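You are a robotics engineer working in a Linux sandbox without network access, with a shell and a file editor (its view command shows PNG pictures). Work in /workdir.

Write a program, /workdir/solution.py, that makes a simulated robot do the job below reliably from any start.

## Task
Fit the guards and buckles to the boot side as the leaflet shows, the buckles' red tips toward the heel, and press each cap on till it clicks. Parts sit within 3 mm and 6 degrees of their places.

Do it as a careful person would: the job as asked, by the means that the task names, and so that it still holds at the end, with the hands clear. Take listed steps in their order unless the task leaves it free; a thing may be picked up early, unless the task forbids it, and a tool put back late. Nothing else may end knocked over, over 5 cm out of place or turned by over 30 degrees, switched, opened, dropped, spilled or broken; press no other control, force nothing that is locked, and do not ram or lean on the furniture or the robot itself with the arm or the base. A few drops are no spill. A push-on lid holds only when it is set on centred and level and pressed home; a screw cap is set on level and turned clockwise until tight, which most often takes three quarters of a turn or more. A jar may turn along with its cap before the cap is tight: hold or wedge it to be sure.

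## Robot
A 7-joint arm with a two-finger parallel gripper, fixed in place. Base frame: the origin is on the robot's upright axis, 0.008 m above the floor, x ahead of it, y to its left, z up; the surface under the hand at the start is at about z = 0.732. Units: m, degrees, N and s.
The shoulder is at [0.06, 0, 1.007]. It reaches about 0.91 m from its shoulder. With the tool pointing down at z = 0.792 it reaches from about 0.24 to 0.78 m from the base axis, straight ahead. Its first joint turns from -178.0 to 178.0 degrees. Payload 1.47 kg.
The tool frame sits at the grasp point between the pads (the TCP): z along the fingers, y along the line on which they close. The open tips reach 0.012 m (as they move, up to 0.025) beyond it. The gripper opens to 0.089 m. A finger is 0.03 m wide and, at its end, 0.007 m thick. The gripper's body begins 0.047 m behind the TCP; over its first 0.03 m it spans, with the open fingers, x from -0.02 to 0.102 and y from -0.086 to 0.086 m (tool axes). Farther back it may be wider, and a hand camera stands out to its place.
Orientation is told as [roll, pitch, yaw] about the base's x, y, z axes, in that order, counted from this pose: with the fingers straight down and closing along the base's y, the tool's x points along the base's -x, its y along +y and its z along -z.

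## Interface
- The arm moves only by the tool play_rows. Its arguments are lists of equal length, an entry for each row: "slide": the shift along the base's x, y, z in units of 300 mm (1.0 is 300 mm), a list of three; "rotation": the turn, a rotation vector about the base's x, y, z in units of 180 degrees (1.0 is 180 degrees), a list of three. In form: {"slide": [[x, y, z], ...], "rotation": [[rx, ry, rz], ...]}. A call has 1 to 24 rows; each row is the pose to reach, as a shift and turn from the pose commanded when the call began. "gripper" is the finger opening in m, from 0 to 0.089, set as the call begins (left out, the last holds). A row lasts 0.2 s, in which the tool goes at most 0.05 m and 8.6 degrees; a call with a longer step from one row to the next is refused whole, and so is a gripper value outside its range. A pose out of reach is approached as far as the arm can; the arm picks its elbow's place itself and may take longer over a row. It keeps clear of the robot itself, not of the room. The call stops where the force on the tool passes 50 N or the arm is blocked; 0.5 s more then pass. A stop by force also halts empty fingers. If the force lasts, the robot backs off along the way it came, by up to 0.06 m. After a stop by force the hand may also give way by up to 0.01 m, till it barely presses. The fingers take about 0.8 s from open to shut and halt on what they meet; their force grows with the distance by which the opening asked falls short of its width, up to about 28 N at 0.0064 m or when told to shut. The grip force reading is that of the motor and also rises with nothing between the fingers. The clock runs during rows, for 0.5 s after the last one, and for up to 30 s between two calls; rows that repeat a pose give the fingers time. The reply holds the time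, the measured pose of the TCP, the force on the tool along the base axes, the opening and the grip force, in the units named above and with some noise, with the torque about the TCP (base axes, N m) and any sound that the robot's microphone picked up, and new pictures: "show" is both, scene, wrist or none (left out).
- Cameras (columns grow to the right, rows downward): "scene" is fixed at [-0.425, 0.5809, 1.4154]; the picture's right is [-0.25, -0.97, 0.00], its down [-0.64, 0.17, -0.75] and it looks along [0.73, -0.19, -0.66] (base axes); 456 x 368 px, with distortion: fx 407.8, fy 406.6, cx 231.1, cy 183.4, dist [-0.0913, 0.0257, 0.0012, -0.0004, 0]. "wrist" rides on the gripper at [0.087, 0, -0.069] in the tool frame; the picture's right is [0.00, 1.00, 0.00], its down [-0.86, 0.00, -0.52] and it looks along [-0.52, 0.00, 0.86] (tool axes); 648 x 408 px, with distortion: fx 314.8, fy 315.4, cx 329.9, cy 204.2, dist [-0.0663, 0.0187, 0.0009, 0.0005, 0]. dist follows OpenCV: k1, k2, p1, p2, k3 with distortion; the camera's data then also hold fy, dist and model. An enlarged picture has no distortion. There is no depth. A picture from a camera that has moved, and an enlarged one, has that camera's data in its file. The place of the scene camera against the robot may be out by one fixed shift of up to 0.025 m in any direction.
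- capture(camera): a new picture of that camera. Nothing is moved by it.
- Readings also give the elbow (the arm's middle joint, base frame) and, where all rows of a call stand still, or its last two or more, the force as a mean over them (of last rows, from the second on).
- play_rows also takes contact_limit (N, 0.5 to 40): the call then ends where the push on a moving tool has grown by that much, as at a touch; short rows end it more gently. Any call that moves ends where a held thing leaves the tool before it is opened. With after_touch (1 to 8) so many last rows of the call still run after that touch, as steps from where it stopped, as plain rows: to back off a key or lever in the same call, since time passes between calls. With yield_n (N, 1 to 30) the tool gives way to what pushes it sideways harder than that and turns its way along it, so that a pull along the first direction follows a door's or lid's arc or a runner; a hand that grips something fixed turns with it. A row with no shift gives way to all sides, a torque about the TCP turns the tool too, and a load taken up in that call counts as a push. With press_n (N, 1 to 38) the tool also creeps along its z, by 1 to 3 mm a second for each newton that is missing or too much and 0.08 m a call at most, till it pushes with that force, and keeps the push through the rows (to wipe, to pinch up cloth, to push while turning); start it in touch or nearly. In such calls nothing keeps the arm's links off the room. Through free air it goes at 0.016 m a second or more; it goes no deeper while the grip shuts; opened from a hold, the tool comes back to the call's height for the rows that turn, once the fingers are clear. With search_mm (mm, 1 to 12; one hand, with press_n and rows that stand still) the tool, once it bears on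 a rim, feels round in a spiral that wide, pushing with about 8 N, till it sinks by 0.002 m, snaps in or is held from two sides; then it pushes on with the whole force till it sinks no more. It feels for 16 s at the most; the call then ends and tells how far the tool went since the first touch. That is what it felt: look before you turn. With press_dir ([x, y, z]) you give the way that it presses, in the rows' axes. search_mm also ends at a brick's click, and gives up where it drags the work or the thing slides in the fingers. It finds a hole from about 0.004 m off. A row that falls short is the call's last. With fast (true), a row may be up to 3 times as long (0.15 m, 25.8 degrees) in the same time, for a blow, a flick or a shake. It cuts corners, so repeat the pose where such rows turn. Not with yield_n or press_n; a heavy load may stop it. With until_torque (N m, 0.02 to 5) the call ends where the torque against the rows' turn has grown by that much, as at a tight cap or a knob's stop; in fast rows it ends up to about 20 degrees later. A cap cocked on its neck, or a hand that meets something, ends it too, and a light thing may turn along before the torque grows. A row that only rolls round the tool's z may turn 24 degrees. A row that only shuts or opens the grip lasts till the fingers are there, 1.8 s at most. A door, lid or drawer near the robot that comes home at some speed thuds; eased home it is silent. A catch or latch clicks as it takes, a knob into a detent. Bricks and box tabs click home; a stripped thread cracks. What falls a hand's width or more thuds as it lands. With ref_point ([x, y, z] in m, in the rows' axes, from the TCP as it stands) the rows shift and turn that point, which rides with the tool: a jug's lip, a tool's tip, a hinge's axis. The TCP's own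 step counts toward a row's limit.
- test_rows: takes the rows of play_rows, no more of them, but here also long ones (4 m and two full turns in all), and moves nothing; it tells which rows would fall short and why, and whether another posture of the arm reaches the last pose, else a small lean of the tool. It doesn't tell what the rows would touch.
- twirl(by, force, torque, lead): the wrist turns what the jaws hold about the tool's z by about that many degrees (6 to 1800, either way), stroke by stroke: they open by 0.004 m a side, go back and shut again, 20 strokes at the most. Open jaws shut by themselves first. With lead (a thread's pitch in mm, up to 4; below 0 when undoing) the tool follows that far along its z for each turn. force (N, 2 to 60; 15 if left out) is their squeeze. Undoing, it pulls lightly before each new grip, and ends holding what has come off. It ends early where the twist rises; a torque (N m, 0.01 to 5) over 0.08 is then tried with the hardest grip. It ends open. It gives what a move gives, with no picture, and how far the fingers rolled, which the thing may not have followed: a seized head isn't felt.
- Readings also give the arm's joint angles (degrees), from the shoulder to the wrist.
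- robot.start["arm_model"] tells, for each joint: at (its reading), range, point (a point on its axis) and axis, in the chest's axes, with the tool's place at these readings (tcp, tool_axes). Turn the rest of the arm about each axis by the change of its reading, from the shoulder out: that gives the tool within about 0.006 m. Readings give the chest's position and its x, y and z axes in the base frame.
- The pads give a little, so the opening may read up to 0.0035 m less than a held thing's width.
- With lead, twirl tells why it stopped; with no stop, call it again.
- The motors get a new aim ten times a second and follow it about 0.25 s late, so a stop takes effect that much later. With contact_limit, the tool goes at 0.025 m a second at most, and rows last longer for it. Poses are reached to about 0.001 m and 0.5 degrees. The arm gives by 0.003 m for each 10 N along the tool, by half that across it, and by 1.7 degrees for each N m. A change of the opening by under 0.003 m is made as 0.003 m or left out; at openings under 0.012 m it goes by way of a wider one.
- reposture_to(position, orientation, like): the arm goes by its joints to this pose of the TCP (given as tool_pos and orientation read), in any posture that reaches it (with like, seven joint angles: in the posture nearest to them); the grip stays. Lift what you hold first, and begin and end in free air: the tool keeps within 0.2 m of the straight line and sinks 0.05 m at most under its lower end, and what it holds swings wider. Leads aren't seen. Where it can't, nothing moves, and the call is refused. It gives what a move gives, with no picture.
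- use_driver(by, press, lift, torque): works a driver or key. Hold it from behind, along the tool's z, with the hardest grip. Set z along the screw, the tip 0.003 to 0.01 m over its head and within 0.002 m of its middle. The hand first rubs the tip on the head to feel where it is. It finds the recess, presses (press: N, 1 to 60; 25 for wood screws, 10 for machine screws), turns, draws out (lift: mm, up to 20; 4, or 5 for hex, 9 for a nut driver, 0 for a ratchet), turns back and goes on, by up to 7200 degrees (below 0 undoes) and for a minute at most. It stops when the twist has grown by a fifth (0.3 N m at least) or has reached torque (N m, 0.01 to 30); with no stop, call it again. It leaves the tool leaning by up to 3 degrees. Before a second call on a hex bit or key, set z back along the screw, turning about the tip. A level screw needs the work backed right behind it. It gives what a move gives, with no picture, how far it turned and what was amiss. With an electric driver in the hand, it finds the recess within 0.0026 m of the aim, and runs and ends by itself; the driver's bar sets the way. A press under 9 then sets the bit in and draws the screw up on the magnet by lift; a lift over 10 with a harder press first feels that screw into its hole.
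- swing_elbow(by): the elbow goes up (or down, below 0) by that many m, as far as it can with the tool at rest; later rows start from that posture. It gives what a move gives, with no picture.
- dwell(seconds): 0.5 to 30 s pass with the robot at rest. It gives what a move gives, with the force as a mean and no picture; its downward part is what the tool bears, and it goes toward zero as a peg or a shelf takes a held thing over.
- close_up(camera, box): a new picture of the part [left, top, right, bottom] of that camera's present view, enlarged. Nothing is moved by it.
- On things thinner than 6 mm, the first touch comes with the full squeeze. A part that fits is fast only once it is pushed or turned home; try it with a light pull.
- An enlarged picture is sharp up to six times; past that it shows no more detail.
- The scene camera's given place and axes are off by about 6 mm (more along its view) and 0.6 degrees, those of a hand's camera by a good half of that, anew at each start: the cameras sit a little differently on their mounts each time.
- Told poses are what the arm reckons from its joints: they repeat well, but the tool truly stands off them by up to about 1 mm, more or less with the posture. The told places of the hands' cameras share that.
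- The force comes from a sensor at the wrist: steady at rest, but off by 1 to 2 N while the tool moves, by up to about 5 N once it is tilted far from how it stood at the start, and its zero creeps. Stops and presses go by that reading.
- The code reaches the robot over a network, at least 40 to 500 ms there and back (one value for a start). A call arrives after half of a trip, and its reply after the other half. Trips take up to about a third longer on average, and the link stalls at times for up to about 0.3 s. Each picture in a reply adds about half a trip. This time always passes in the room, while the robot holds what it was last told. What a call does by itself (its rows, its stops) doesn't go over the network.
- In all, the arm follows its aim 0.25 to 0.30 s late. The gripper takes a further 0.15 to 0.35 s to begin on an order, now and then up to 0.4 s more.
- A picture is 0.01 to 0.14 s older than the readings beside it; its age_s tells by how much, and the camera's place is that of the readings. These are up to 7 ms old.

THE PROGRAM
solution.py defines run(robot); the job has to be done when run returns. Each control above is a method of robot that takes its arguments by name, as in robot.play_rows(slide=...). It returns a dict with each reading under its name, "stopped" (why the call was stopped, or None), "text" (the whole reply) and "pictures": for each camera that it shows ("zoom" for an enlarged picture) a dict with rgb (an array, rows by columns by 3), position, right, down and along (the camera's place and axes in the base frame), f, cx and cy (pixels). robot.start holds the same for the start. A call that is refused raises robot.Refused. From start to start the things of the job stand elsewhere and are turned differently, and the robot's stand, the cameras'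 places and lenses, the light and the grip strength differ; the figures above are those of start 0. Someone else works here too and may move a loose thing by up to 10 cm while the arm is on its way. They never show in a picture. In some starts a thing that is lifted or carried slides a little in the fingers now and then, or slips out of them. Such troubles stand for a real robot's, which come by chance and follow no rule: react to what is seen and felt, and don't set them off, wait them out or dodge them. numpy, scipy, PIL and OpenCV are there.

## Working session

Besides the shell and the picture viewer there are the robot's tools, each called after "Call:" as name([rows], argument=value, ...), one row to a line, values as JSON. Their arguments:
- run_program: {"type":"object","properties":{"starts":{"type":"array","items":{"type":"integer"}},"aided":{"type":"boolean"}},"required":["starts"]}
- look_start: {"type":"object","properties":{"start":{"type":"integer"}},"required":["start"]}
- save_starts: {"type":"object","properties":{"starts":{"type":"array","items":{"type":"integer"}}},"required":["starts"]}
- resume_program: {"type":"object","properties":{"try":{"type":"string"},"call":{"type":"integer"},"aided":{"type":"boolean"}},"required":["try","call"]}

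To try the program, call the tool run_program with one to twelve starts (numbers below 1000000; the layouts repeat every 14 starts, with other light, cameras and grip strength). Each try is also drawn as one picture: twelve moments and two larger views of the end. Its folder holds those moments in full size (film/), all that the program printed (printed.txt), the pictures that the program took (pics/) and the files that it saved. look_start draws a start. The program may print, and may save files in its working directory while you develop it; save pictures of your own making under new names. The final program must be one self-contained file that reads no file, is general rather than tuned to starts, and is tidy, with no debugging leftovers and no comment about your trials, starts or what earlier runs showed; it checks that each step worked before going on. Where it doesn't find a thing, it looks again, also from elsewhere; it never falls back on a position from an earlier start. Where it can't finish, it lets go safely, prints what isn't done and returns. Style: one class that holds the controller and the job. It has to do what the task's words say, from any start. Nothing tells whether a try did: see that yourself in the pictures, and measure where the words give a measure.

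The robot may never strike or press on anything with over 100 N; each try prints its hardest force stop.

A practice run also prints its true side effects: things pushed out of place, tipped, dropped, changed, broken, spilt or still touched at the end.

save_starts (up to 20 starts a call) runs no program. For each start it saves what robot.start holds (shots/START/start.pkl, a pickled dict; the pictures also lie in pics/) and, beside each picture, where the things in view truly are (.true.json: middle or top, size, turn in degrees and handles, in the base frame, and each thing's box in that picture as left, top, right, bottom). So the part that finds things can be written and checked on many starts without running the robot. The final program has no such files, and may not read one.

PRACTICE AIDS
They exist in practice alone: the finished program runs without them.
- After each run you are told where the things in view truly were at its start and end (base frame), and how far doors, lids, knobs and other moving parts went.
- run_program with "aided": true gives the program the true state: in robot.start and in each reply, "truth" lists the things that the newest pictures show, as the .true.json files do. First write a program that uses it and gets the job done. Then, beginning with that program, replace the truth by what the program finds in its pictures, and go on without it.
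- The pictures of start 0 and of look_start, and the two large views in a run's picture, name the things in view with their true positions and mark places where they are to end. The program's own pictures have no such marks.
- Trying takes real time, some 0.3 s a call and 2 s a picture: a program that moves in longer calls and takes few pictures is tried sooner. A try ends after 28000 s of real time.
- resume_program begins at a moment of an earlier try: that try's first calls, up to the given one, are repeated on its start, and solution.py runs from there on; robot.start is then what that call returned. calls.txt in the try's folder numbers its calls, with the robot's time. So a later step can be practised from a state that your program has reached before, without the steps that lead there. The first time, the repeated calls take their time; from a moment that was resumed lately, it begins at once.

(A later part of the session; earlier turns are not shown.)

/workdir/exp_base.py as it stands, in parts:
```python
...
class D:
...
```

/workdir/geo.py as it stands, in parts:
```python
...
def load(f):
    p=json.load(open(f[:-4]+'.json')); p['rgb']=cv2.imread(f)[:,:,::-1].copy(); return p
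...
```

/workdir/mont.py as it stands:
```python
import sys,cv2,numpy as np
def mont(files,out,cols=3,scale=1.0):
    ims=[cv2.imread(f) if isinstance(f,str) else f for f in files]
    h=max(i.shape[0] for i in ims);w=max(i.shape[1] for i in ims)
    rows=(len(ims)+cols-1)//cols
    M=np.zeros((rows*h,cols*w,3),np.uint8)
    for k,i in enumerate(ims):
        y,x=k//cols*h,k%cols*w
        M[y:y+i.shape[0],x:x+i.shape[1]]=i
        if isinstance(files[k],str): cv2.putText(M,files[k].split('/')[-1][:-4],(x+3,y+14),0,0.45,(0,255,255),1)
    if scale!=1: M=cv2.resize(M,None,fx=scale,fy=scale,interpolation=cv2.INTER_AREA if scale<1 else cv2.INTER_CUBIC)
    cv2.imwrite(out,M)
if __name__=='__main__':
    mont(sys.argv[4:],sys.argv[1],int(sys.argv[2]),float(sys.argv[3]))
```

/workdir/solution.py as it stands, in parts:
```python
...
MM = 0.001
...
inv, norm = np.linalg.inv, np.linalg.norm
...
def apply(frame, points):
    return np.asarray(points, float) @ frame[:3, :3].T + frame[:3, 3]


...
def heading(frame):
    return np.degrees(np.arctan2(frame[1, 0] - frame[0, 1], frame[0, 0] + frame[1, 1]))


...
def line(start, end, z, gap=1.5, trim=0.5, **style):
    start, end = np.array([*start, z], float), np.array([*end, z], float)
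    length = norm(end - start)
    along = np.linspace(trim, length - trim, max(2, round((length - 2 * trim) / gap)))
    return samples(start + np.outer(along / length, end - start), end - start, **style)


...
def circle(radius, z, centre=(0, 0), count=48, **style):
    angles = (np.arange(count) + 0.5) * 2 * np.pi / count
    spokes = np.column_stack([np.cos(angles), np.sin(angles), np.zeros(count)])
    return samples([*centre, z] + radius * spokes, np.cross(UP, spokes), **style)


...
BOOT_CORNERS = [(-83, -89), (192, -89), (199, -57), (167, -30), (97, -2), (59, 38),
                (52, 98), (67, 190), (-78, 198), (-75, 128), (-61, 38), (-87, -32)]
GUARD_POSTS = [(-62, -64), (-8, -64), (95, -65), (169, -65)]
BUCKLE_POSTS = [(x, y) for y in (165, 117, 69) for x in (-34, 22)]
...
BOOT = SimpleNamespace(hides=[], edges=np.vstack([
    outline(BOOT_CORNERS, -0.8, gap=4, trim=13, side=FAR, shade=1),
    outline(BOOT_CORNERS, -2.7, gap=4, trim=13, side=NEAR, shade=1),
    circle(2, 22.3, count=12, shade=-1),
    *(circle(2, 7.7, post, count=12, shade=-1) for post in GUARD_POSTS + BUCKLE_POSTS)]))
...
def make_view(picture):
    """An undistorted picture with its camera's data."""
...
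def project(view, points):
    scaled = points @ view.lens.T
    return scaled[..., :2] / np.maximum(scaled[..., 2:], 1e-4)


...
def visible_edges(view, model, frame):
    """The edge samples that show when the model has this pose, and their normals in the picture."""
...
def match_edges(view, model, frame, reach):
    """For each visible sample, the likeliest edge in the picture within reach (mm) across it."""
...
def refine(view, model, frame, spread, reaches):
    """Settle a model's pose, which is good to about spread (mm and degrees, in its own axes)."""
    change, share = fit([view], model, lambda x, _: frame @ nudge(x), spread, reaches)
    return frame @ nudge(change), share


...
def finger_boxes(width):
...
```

Call:
run_program(starts=[10,3], aided=true)

```text
start 10: the program ran to its end; ended at 40 s after 26 calls; force stops 0; side effects: none; picture: runs/009_start10/film.png
truly, at the start (base frame, m): blue heel guard middle [0.365, 0.317, 0.75], turned -81.0 degrees; white toe slider middle [0.513, 0.326, 0.75], turned -35.0 degrees; lever buckle middle [0.477, 0.45, 0.75], turned 0.0 degrees; lever buckle middle [0.369, 0.448, 0.75], turned 80.0 degrees; lever buckle middle [0.528, 0.538, 0.75], turned -4.0 degrees; yellow ankle pad middle [0.53, -0.097, 0.747], turned 131.0 degrees; grey ankle disc middle [0.683, -0.226, 0.748], turned 52.0 degrees; brass rivet cap middle [0.339, -0.119, 0.752], turned -88.0 degrees; brass rivet cap middle [0.34, -0.162, 0.752], turned -88.0 degrees; brass rivet cap middle [0.342, -0.205, 0.752], turned -88.0 degrees; brass rivet cap middle [0.343, -0.248, 0.752], turned -88.0 degrees; brass rivet cap middle [0.382, -0.117, 0.752], turned -88.0 degrees; brass rivet cap middle [0.383, -0.16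, 0.752], turned -88.0 degrees; brass rivet cap middle [0.385, -0.203, 0.752], turned -88.0 degrees; brass rivet cap middle [0.386, -0.246, 0.752], turned -88.0 degrees; brass rivet cap middle [0.424, -0.115, 0.752], turned -88.0 degrees
truly, at the end (base frame, m): blue heel guard middle [0.365, 0.317, 0.75], turned -81.0 degrees; white toe slider middle [0.513, 0.326, 0.75], turned -35.0 degrees; lever buckle middle [0.477, 0.45, 0.75], turned 0.0 degrees; lever buckle middle [0.369, 0.448, 0.75], turned 80.0 degrees; lever buckle middle [0.528, 0.538, 0.75], turned -4.0 degrees; yellow ankle pad middle [0.53, -0.097, 0.747], turned 131.0 degrees; grey ankle disc middle [0.683, -0.226, 0.748], turned 52.0 degrees; brass rivet cap middle [0.339, -0.119, 0.752], turned -88.0 degrees; brass rivet cap middle [0.34, -0.162, 0.752], turned -88.0 degrees; brass rivet cap middle [0.342, -0.205, 0.752], turned -88.0 degrees; brass rivet cap middle [0.343, -0.248, 0.752], turned -88.0 degrees; brass rivet cap middle [0.382, -0.117, 0.752], turned -88.0 degrees; brass rivet cap middle [0.383, -0.16, 0.752], turned -88.0 degrees; brass rivet cap middle [0.385, -0.203, 0.752], turned -88.0 degrees; brass rivet cap middle [0.386, -0.246, 0.752], turned -88.0 degrees; brass rivet cap middle [0.424, -0.115, 0.752], turned -88.0 degrees
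0.9 [0.1 0.  0.2] [62.0, -15.8, 1.1, 111.4, 0.3, 84.4, -117.0] pred J7 -117 None
5.0 [ 0.6  0.4 -0.4] [37.7, -48.6, 16.3, 138.3, 20.9, 59.4, -17.4] pred J7 0 None
boot 63.344229501177985 (316, 304) 50.33488845825195 0.31176522 0.10294117647058823 134
boot 63.344229501177985 (544, 219) 40.544193267822266 0.3488533 0.20279720279720279 286
boot 63.344229501177985 (436, 261) 25.565895080566406 0.5477123 1.0 234
8.6 [-0.6 -0.6  0.3] [8.1, -47.4, 32.6, 177.2, 21.8, 15.1, 13.2] pred J7 18 None
10.7 [0.  1.1 0.2] [-10.4, -7.3, 30.4, 137.4, 4.8, 48.9, 11.0] pred J7 15 None
14.3 [ 0.3 -0.8 -0.7] [-17.1, -7.9, 28.5, 139.5, 15.8, 47.8, 85.0] pred J7 100 None
16.7 [-0.1  0.5  0.1] [0.7, 20.7, 46.5, 114.5, -40.0, 81.8, 150.0] pred J7 113 None
23.2 [0.5 0.2 0.7] [84.8, -67.3, -86.5, 136.2, -38.5, 59.1, -68.7] pred J7 -88 None
25.6 [ 0.1 -0.4 -0.6] [118.2, -31.0, -84.8, 130.1, -42.5, 65.3, -37.5] pred J7 -72 None
calib [ 1.51 -1.19  5.82  0.02 -0.05 -0.24  0.18  2.44 -7.02 -0.1  -0.16  0.28] 0.8407523510971787 [0.39961895 0.16510423 0.76083531] -84.76058552971458
28.9 [-0.4 -0.1 -0.1] [80.9, -62.1, -76.3, 97.4, -35.0, 98.3, -87.3] pred J7 -120 None
30.6 [0.1 0.1 0.1] [94.3, -56.3, -85.9, 76.0, -45.7, 103.1, -97.9] pred J7 -127 None
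34.2 [ 0.1  0.2 -0.5] [31.5, -60.7, -10.9, 165.9, -34.0, 39.3, 37.5] pred J7 11 None
37.8 [0.6 0.1 0.1] [37.2, 36.1, 31.0, 61.4, -30.9, 108.0, 146.9] pred J7 133 None
39.5 [ -3.4 -21.8  -2.9] [51.6, 56.5, 26.8, 20.7, -32.1, 116.3, 142.9] pred J7 138 None

start 3: the program ran to its end; ended at 41 s after 27 calls; force stops 0; side effects: none; picture: runs/009_start3/film.png
truly, at the start (base frame, m): blue heel guard middle [0.473, 0.35, 0.752], turned 176.0 degrees; white toe slider middle [0.563, 0.525, 0.752], turned -48.0 degrees; lever buckle middle [0.343, 0.215, 0.753], turned 94.0 degrees; lever buckle middle [0.318, 0.412, 0.753], turned 130.0 degrees; lever buckle middle [0.438, 0.49, 0.753], turned -66.0 degrees; yellow ankle pad middle [0.725, -0.193, 0.749], turned 17.0 degrees; grey ankle disc middle [0.851, -0.26, 0.75], turned 3.0 degrees; brass rivet cap middle [0.553, -0.197, 0.754], turned -84.0 degrees; brass rivet cap middle [0.557, -0.239, 0.754], turned -84.0 degrees; brass rivet cap middle [0.561, -0.282, 0.754], turned -84.0 degrees; brass rivet cap middle [0.565, -0.325, 0.754], turned -84.0 degrees; brass rivet cap middle [0.596, -0.192, 0.754], turned -84.0 degrees; brass rivet cap middle [0.6, -0.235, 0.754], turned -84.0 degrees; brass rivet cap middle [0.604, -0.278, 0.754], turned -84.0 degrees; brass rivet cap middle [0.608, -0.321, 0.754], turned -84.0 degrees; brass rivet cap middle [0.638, -0.188, 0.754], turned -84.0 degrees
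truly, at the end (base frame, m): blue heel guard middle [0.473, 0.35, 0.752], turned 176.0 degrees; white toe slider middle [0.563, 0.525, 0.752], turned -48.0 degrees; lever buckle middle [0.343, 0.215, 0.753], turned 94.0 degrees; lever buckle middle [0.318, 0.412, 0.753], turned 130.0 degrees; lever buckle middle [0.438, 0.49, 0.753], turned -66.0 degrees; yellow ankle pad middle [0.725, -0.193, 0.749], turned 17.0 degrees; grey ankle disc middle [0.851, -0.26, 0.75], turned 3.0 degrees; brass rivet cap middle [0.553, -0.197, 0.754], turned -84.0 degrees; brass rivet cap middle [0.557, -0.239, 0.754], turned -84.0 degrees; brass rivet cap middle [0.561, -0.282, 0.754], turned -84.0 degrees; brass rivet cap middle [0.565, -0.325, 0.754], turned -84.0 degrees; brass rivet cap middle [0.596, -0.192, 0.754], turned -84.0 degrees; brass rivet cap middle [0.6, -0.235, 0.754], turned -84.0 degrees; brass rivet cap middle [0.604, -0.278, 0.754], turned -84.0 degrees; brass rivet cap middle [0.608, -0.321, 0.754], turned -84.0 degrees; brass rivet cap middle [0.638, -0.188, 0.754], turned -84.0 degrees
0.9 [0.1 0.1 0. ] [84.2, -40.8, -49.4, 113.8, -29.8, 94.7, -140.0] pred J7 -170 None
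7.0 [-0.3 -0.2  1.1] [24.8, -47.4, -9.6, 138.9, -11.8, 57.2, 9.5] pred J7 0 None
boot 10.388094909295214 (303, 180) 49.19380569458008 0.5930491 1.0 322
9.7 [-0.2  0.5 -0.5] [21.6, -22.9, -14.0, 163.5, -17.3, 4.5, 9.5] pred J7 -2 None
11.8 [ 0.4 -0.2 -0.2] [32.7, 8.4, -20.9, 118.3, 3.5, 54.0, -4.6] pred J7 -2 None
15.4 [-0.2 -0.2  0.8] [35.7, 11.8, -32.0, 116.2, 16.8, 56.6, 70.0] pred J7 84 None
17.9 [ 0.1  0.5 -0. ] [63.5, 20.7, -32.6, 111.2, -25.2, 64.4, 120.8] pred J7 96 None
24.6 [-0.1 -0.4 -0.4] [109.4, -54.6, -102.9, 105.5, -19.9, 68.0, -92.9] pred J7 -102 None
27.0 [0.1 0.  0.3] [133.7, -26.0, -107.8, 115.7, -37.2, 63.1, -60.7] pred J7 -89 None
calib [-0.16 -0.3  -4.18  0.03  0.03 -0.14 -0.69  0.2   3.92  0.03  0.04  0.12] 0.8556962025316456 [0.4941508  0.12609942 0.76326581] -75.67055199366536
30.3 [-0.4 -0.1 -0.3] [135.3, -59.6, -117.6, 31.1, -28.2, 114.6, -113.3] pred J7 -125 None
31.7 [-61.7  84.7 -13.5] [142.1, -62.1, -122.4, 19.6, -28.5, 118.9, -116.3] pred J7 -130 None
35.4 [-0.3  1.   0.3] [22.0, -34.9, -17.0, 154.0, -10.1, 20.2, -1.4] pred J7 -7 None
39.0 [ 0.4 -0.1 -0.3] [23.4, 36.8, 44.5, 65.4, -41.6, 105.4, 136.9] pred J7 117 None
41.0 [-0.5 -0.3 -0.3] [45.7, 56.5, 36.6, 21.7, -40.6, 113.5, 131.3] pred J7 124 None
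```

```bash
cd /workdir && ls runs/009_start10 runs/009_start10/pics | head -50; python3 mont.py tmp/m.png 3 0.8 $(ls runs/009_start10/pics/*wrist.png | tail -n 12)
```

```text
runs/009_start10:
calls.txt
film
film.png
pics
printed.txt
solution.py
survey.pkl

runs/009_start10/pics:
000_scene.json
000_scene.png
000_wrist.json
000_wrist.png
003_wrist.json
003_wrist.png
006_wrist.json
006_wrist.png
009_wrist.json
009_wrist.png
011_wrist.json
011_wrist.png
014_wrist.json
014_wrist.png
018_wrist.json
018_wrist.png
020_wrist.json
020_wrist.png
023_wrist.json
023_wrist.png
025_wrist.json
025_wrist.png
028_wrist.json
028_wrist.png
030_wrist.json
030_wrist.png
033_wrist.json
033_wrist.png
```

View /workdir/tmp/m.png

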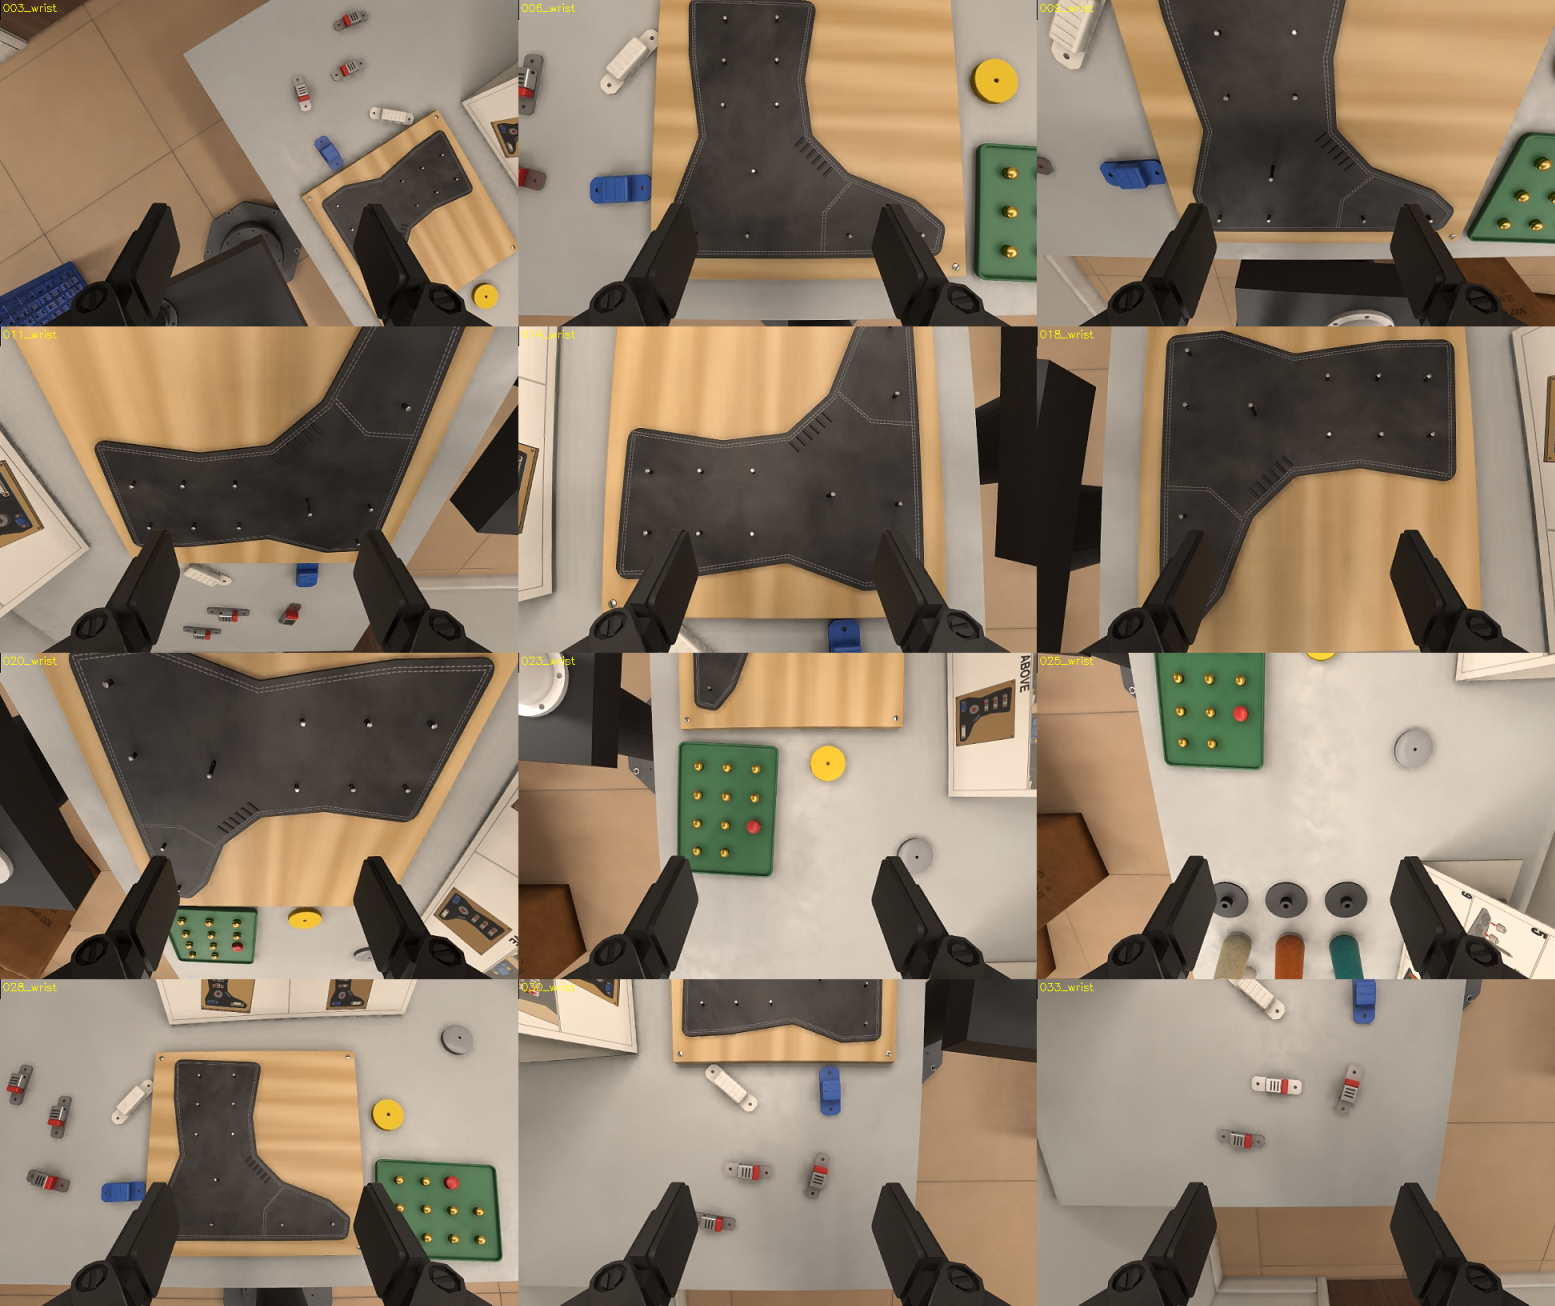

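```bash
cd /workdir && cat > t1.py <<'E'
import sys,pickle,time
exec(open('solution.py').read())
np.set_printoptions(precision=2,suppress=True,linewidth=200)
for r in sys.argv[1:]:
    LOG,B,ME,TM=pickle.load(open(r+'/survey.pkl','rb'))
    print(r,B[:3,3]*1e3,heading(B),ME[:3,3]*1e3)
    for p,t,w in LOG:
        v=make_view(p); C=v.told@ME; v.blinds=[(inv(TM@ME),b) for b in finger_boxes(w/MM)]
        F,s=refine(v,BOOT,inv(C)@B,(3,3,3,.1,.1,1),(4,2,1,.5)); D=inv(B)@C@F
        print('  ',p['age_s'],D[:3,3]*1e3,round(heading(D),2),round(s,2),len(visible_edges(v,BOOT,F)[0]))
E
python3 t1.py runs/009_start10 runs/009_start3
```

```text
runs/009_start10 [399.62 165.1  760.84] -84.76058552971458 [ 0.18  2.44 -7.02]
   0.082 [ 1.43 -2.41  0.2 ] -0.01 1.0 231
   0.085 [0.18 0.1  0.06] 0.04 0.83 242
   0.081 [-0.05 -0.35 -0.2 ] -0.01 0.83 218
   0.084 [ 0.04 -0.04 -0.01] 0.0 0.88 267
   0.08 [-0.05 -0.16 -0.17] 0.02 0.82 263
   0.09 [-0.01  0.21 -0.01] 0.01 0.89 285
   0.096 [-0.25 -0.44  0.05] -0.06 0.83 269
   0.089 [-0.35  2.06 -0.5 ] 0.06 0.97 38
   0.087 [-0.  0.  0.] -0.0 0.0 0
   0.079 [-0.71  0.38  0.16] 0.09 0.98 294
   0.082 [-0.06 -1.41  0.05] -0.0 0.95 124
   0.1 [-0.  0.  0.] 0.0 0.0 0
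runs/009_start3 [494.15 126.1  763.27] -75.67055199366536 [-0.69  0.2   3.92]
   0.041 [-0.11  0.48  0.27] 0.02 1.0 322
   0.035 [-0.01 -0.04 -0.26] 0.0 0.86 254
   0.021 [ 0.03 -0.04 -0.2 ] -0.0 0.82 223
   0.042 [ 0.08 -0.07  0.27] -0.01 0.9 280
   0.035 [ 0.07  0.08 -0.03] 0.01 0.79 265
   0.047 [ 0.02  0.02 -0.05] -0.0 0.9 287
   0.033 [-0.14 -0.19 -0.02] 0.01 0.87 270
   0.031 [-0.96  0.1  -2.31] -0.11 1.0 36
   0.033 [-1.07  0.58 -1.76] -0.19 1.0 32
   0.038 [-0.44  0.53  0.13] 0.01 0.99 308
   0.049 [ 0.17 -0.64 -0.42] 0.04 0.93 122
   0.031 [ 0. -0. -0.] -0.0 0.0 0
```

```bash
cd /workdir && cat > t2.py <<'E'
import sys,pickle,time
exec(open('solution.py').read())
np.set_printoptions(precision=2,suppress=True,linewidth=220)
res={}
for r in sys.argv[1:]:
    LOG,B,ME,TM=pickle.load(open(r+'/survey.pkl','rb'))
    for p,t,w in LOG[1:7]:
        v=make_view(p); C=v.told@ME; v.blinds=[(inv(TM@ME),b) for b in finger_boxes(w/MM)]
        F,s=refine(v,BOOT,inv(C)@B,(3,3,3,.1,.1,1),(4,2,1,.5))
        m=match_edges(v,BOOT,F,2.5); P=apply(F,m.points)
        e=((m.found-project(v,P))*m.normals).sum(1)*P[:,2]/v.lens[0,0]/MM
        for q,d in zip(m.points,e): res.setdefault(tuple(np.round(q/MM,1)),[]).append(d)
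for z in (-0.8,-2.7):
  for a,b in zip(BOOT_CORNERS,np.roll(BOOT_CORNERS,-1,0)):
    L=line(a,b,z,gap=4,trim=13)
    print(z,a,b,np.array([np.median(res.get(tuple(np.round(q[:3]/MM,1)),[np.nan])) for q in L[::3]]))
for post in GUARD_POSTS+BUCKLE_POSTS[:2]: print(np.array([np.median(res.get(tuple(np.round(q[:3]/MM,1)),[np.nan])) for q in circle(2,7.7,post,count=12)]))
E
python3 t2.py runs/009_start10 runs/009_start3
```

```text
-0.8 (-83, -89) [192 -89] [-0.01  0.04  0.01  0.   -0.04 -0.01 -0.06 -0.02 -0.01  0.   -0.01  0.02  0.03  0.04  0.05  0.02  0.06  0.01  0.01 -0.21   nan]
-0.8 (192, -89) [199 -57] [0.01]
-0.8 (199, -57) [167 -30] [-0.12 -0.17]
-0.8 (167, -30) [97 -2] [-0.03  0.03  0.01  0.01]
-0.8 (97, -2) [59 38] [-0.02 -0.06 -0.02]
-0.8 (59, 38) [52 98] [-0.05 -0.04 -0.03]
-0.8 (52, 98) [ 67 190] [ 0.03  0.04 -0.04  0.01 -0.02 -0.02]
-0.8 (67, 190) [-78 198] [-0.04 -0.01  0.    0.02  0.06  0.06  0.06  0.09  0.03  0.06]
-0.8 (-78, 198) [-75 128] [ 0.01  0.07 -0.01 -0.02]
-0.8 (-75, 128) [-61  38] [ 0.05  0.02 -0.    0.03  0.03  0.01]
-0.8 (-61, 38) [-87 -32] [ 0.03 -0.02  0.04  0.02]
-0.8 (-87, -32) [-83 -89] [0.1  0.32 0.21]
-2.7 (-83, -89) [192 -89] [nan nan nan nan nan nan nan nan nan nan nan nan nan nan nan nan nan nan nan nan nan]
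-2.7 (192, -89) [199 -57] [nan]
-2.7 (199, -57) [167 -30] [0.02 0.11]
-2.7 (167, -30) [97 -2] [ 0.08  0.   -0.01 -0.  ]
-2.7 (97, -2) [59 38] [-0.02 -0.03 -0.07]
-2.7 (59, 38) [52 98] [-0.08 -0.11 -0.05]
-2.7 (52, 98) [ 67 190] [-0.02 -0.03 -0.02 -0.13 -0.07 -0.04]
-2.7 (67, 190) [-78 198] [nan nan nan nan nan nan nan nan nan nan]
-2.7 (-78, 198) [-75 128] [nan nan nan nan]
-2.7 (-75, 128) [-61  38] [-0.07 -0.07 -0.03  0.09 -0.06 -0.01]
-2.7 (-61, 38) [-87 -32] [-0.2 -0.2  nan  nan]
-2.7 (-87, -32) [-83 -89] [nan nan nan]
[-0.03 -0.05 -0.13 -0.34 -0.37 -0.3  -0.28 -0.17 -0.18 -0.22 -0.28 -0.17]
[-0.16 -0.09 -0.11 -0.2  -0.39 -0.44 -0.42 -0.42 -0.38 -0.4  -0.27 -0.24]
[-0.18 -0.24 -0.07 -0.05 -0.26 -0.59 -0.7  -0.52 -0.4  -0.36 -0.3  -0.25]
[ 0.39 -0.28 -0.69 -0.48 -0.29 -0.17 -0.53 -0.52 -0.42  0.26  0.42  0.42]
[-0.3  -0.34 -0.33 -0.17 -0.24 -0.55 -0.57 -0.39 -0.27 -0.09 -0.05 -0.12]
[-0.24 -0.33 -0.21 -0.24 -0.42 -0.84 -0.72 -0.44 -0.18 -0.01 -0.04 -0.26]
```

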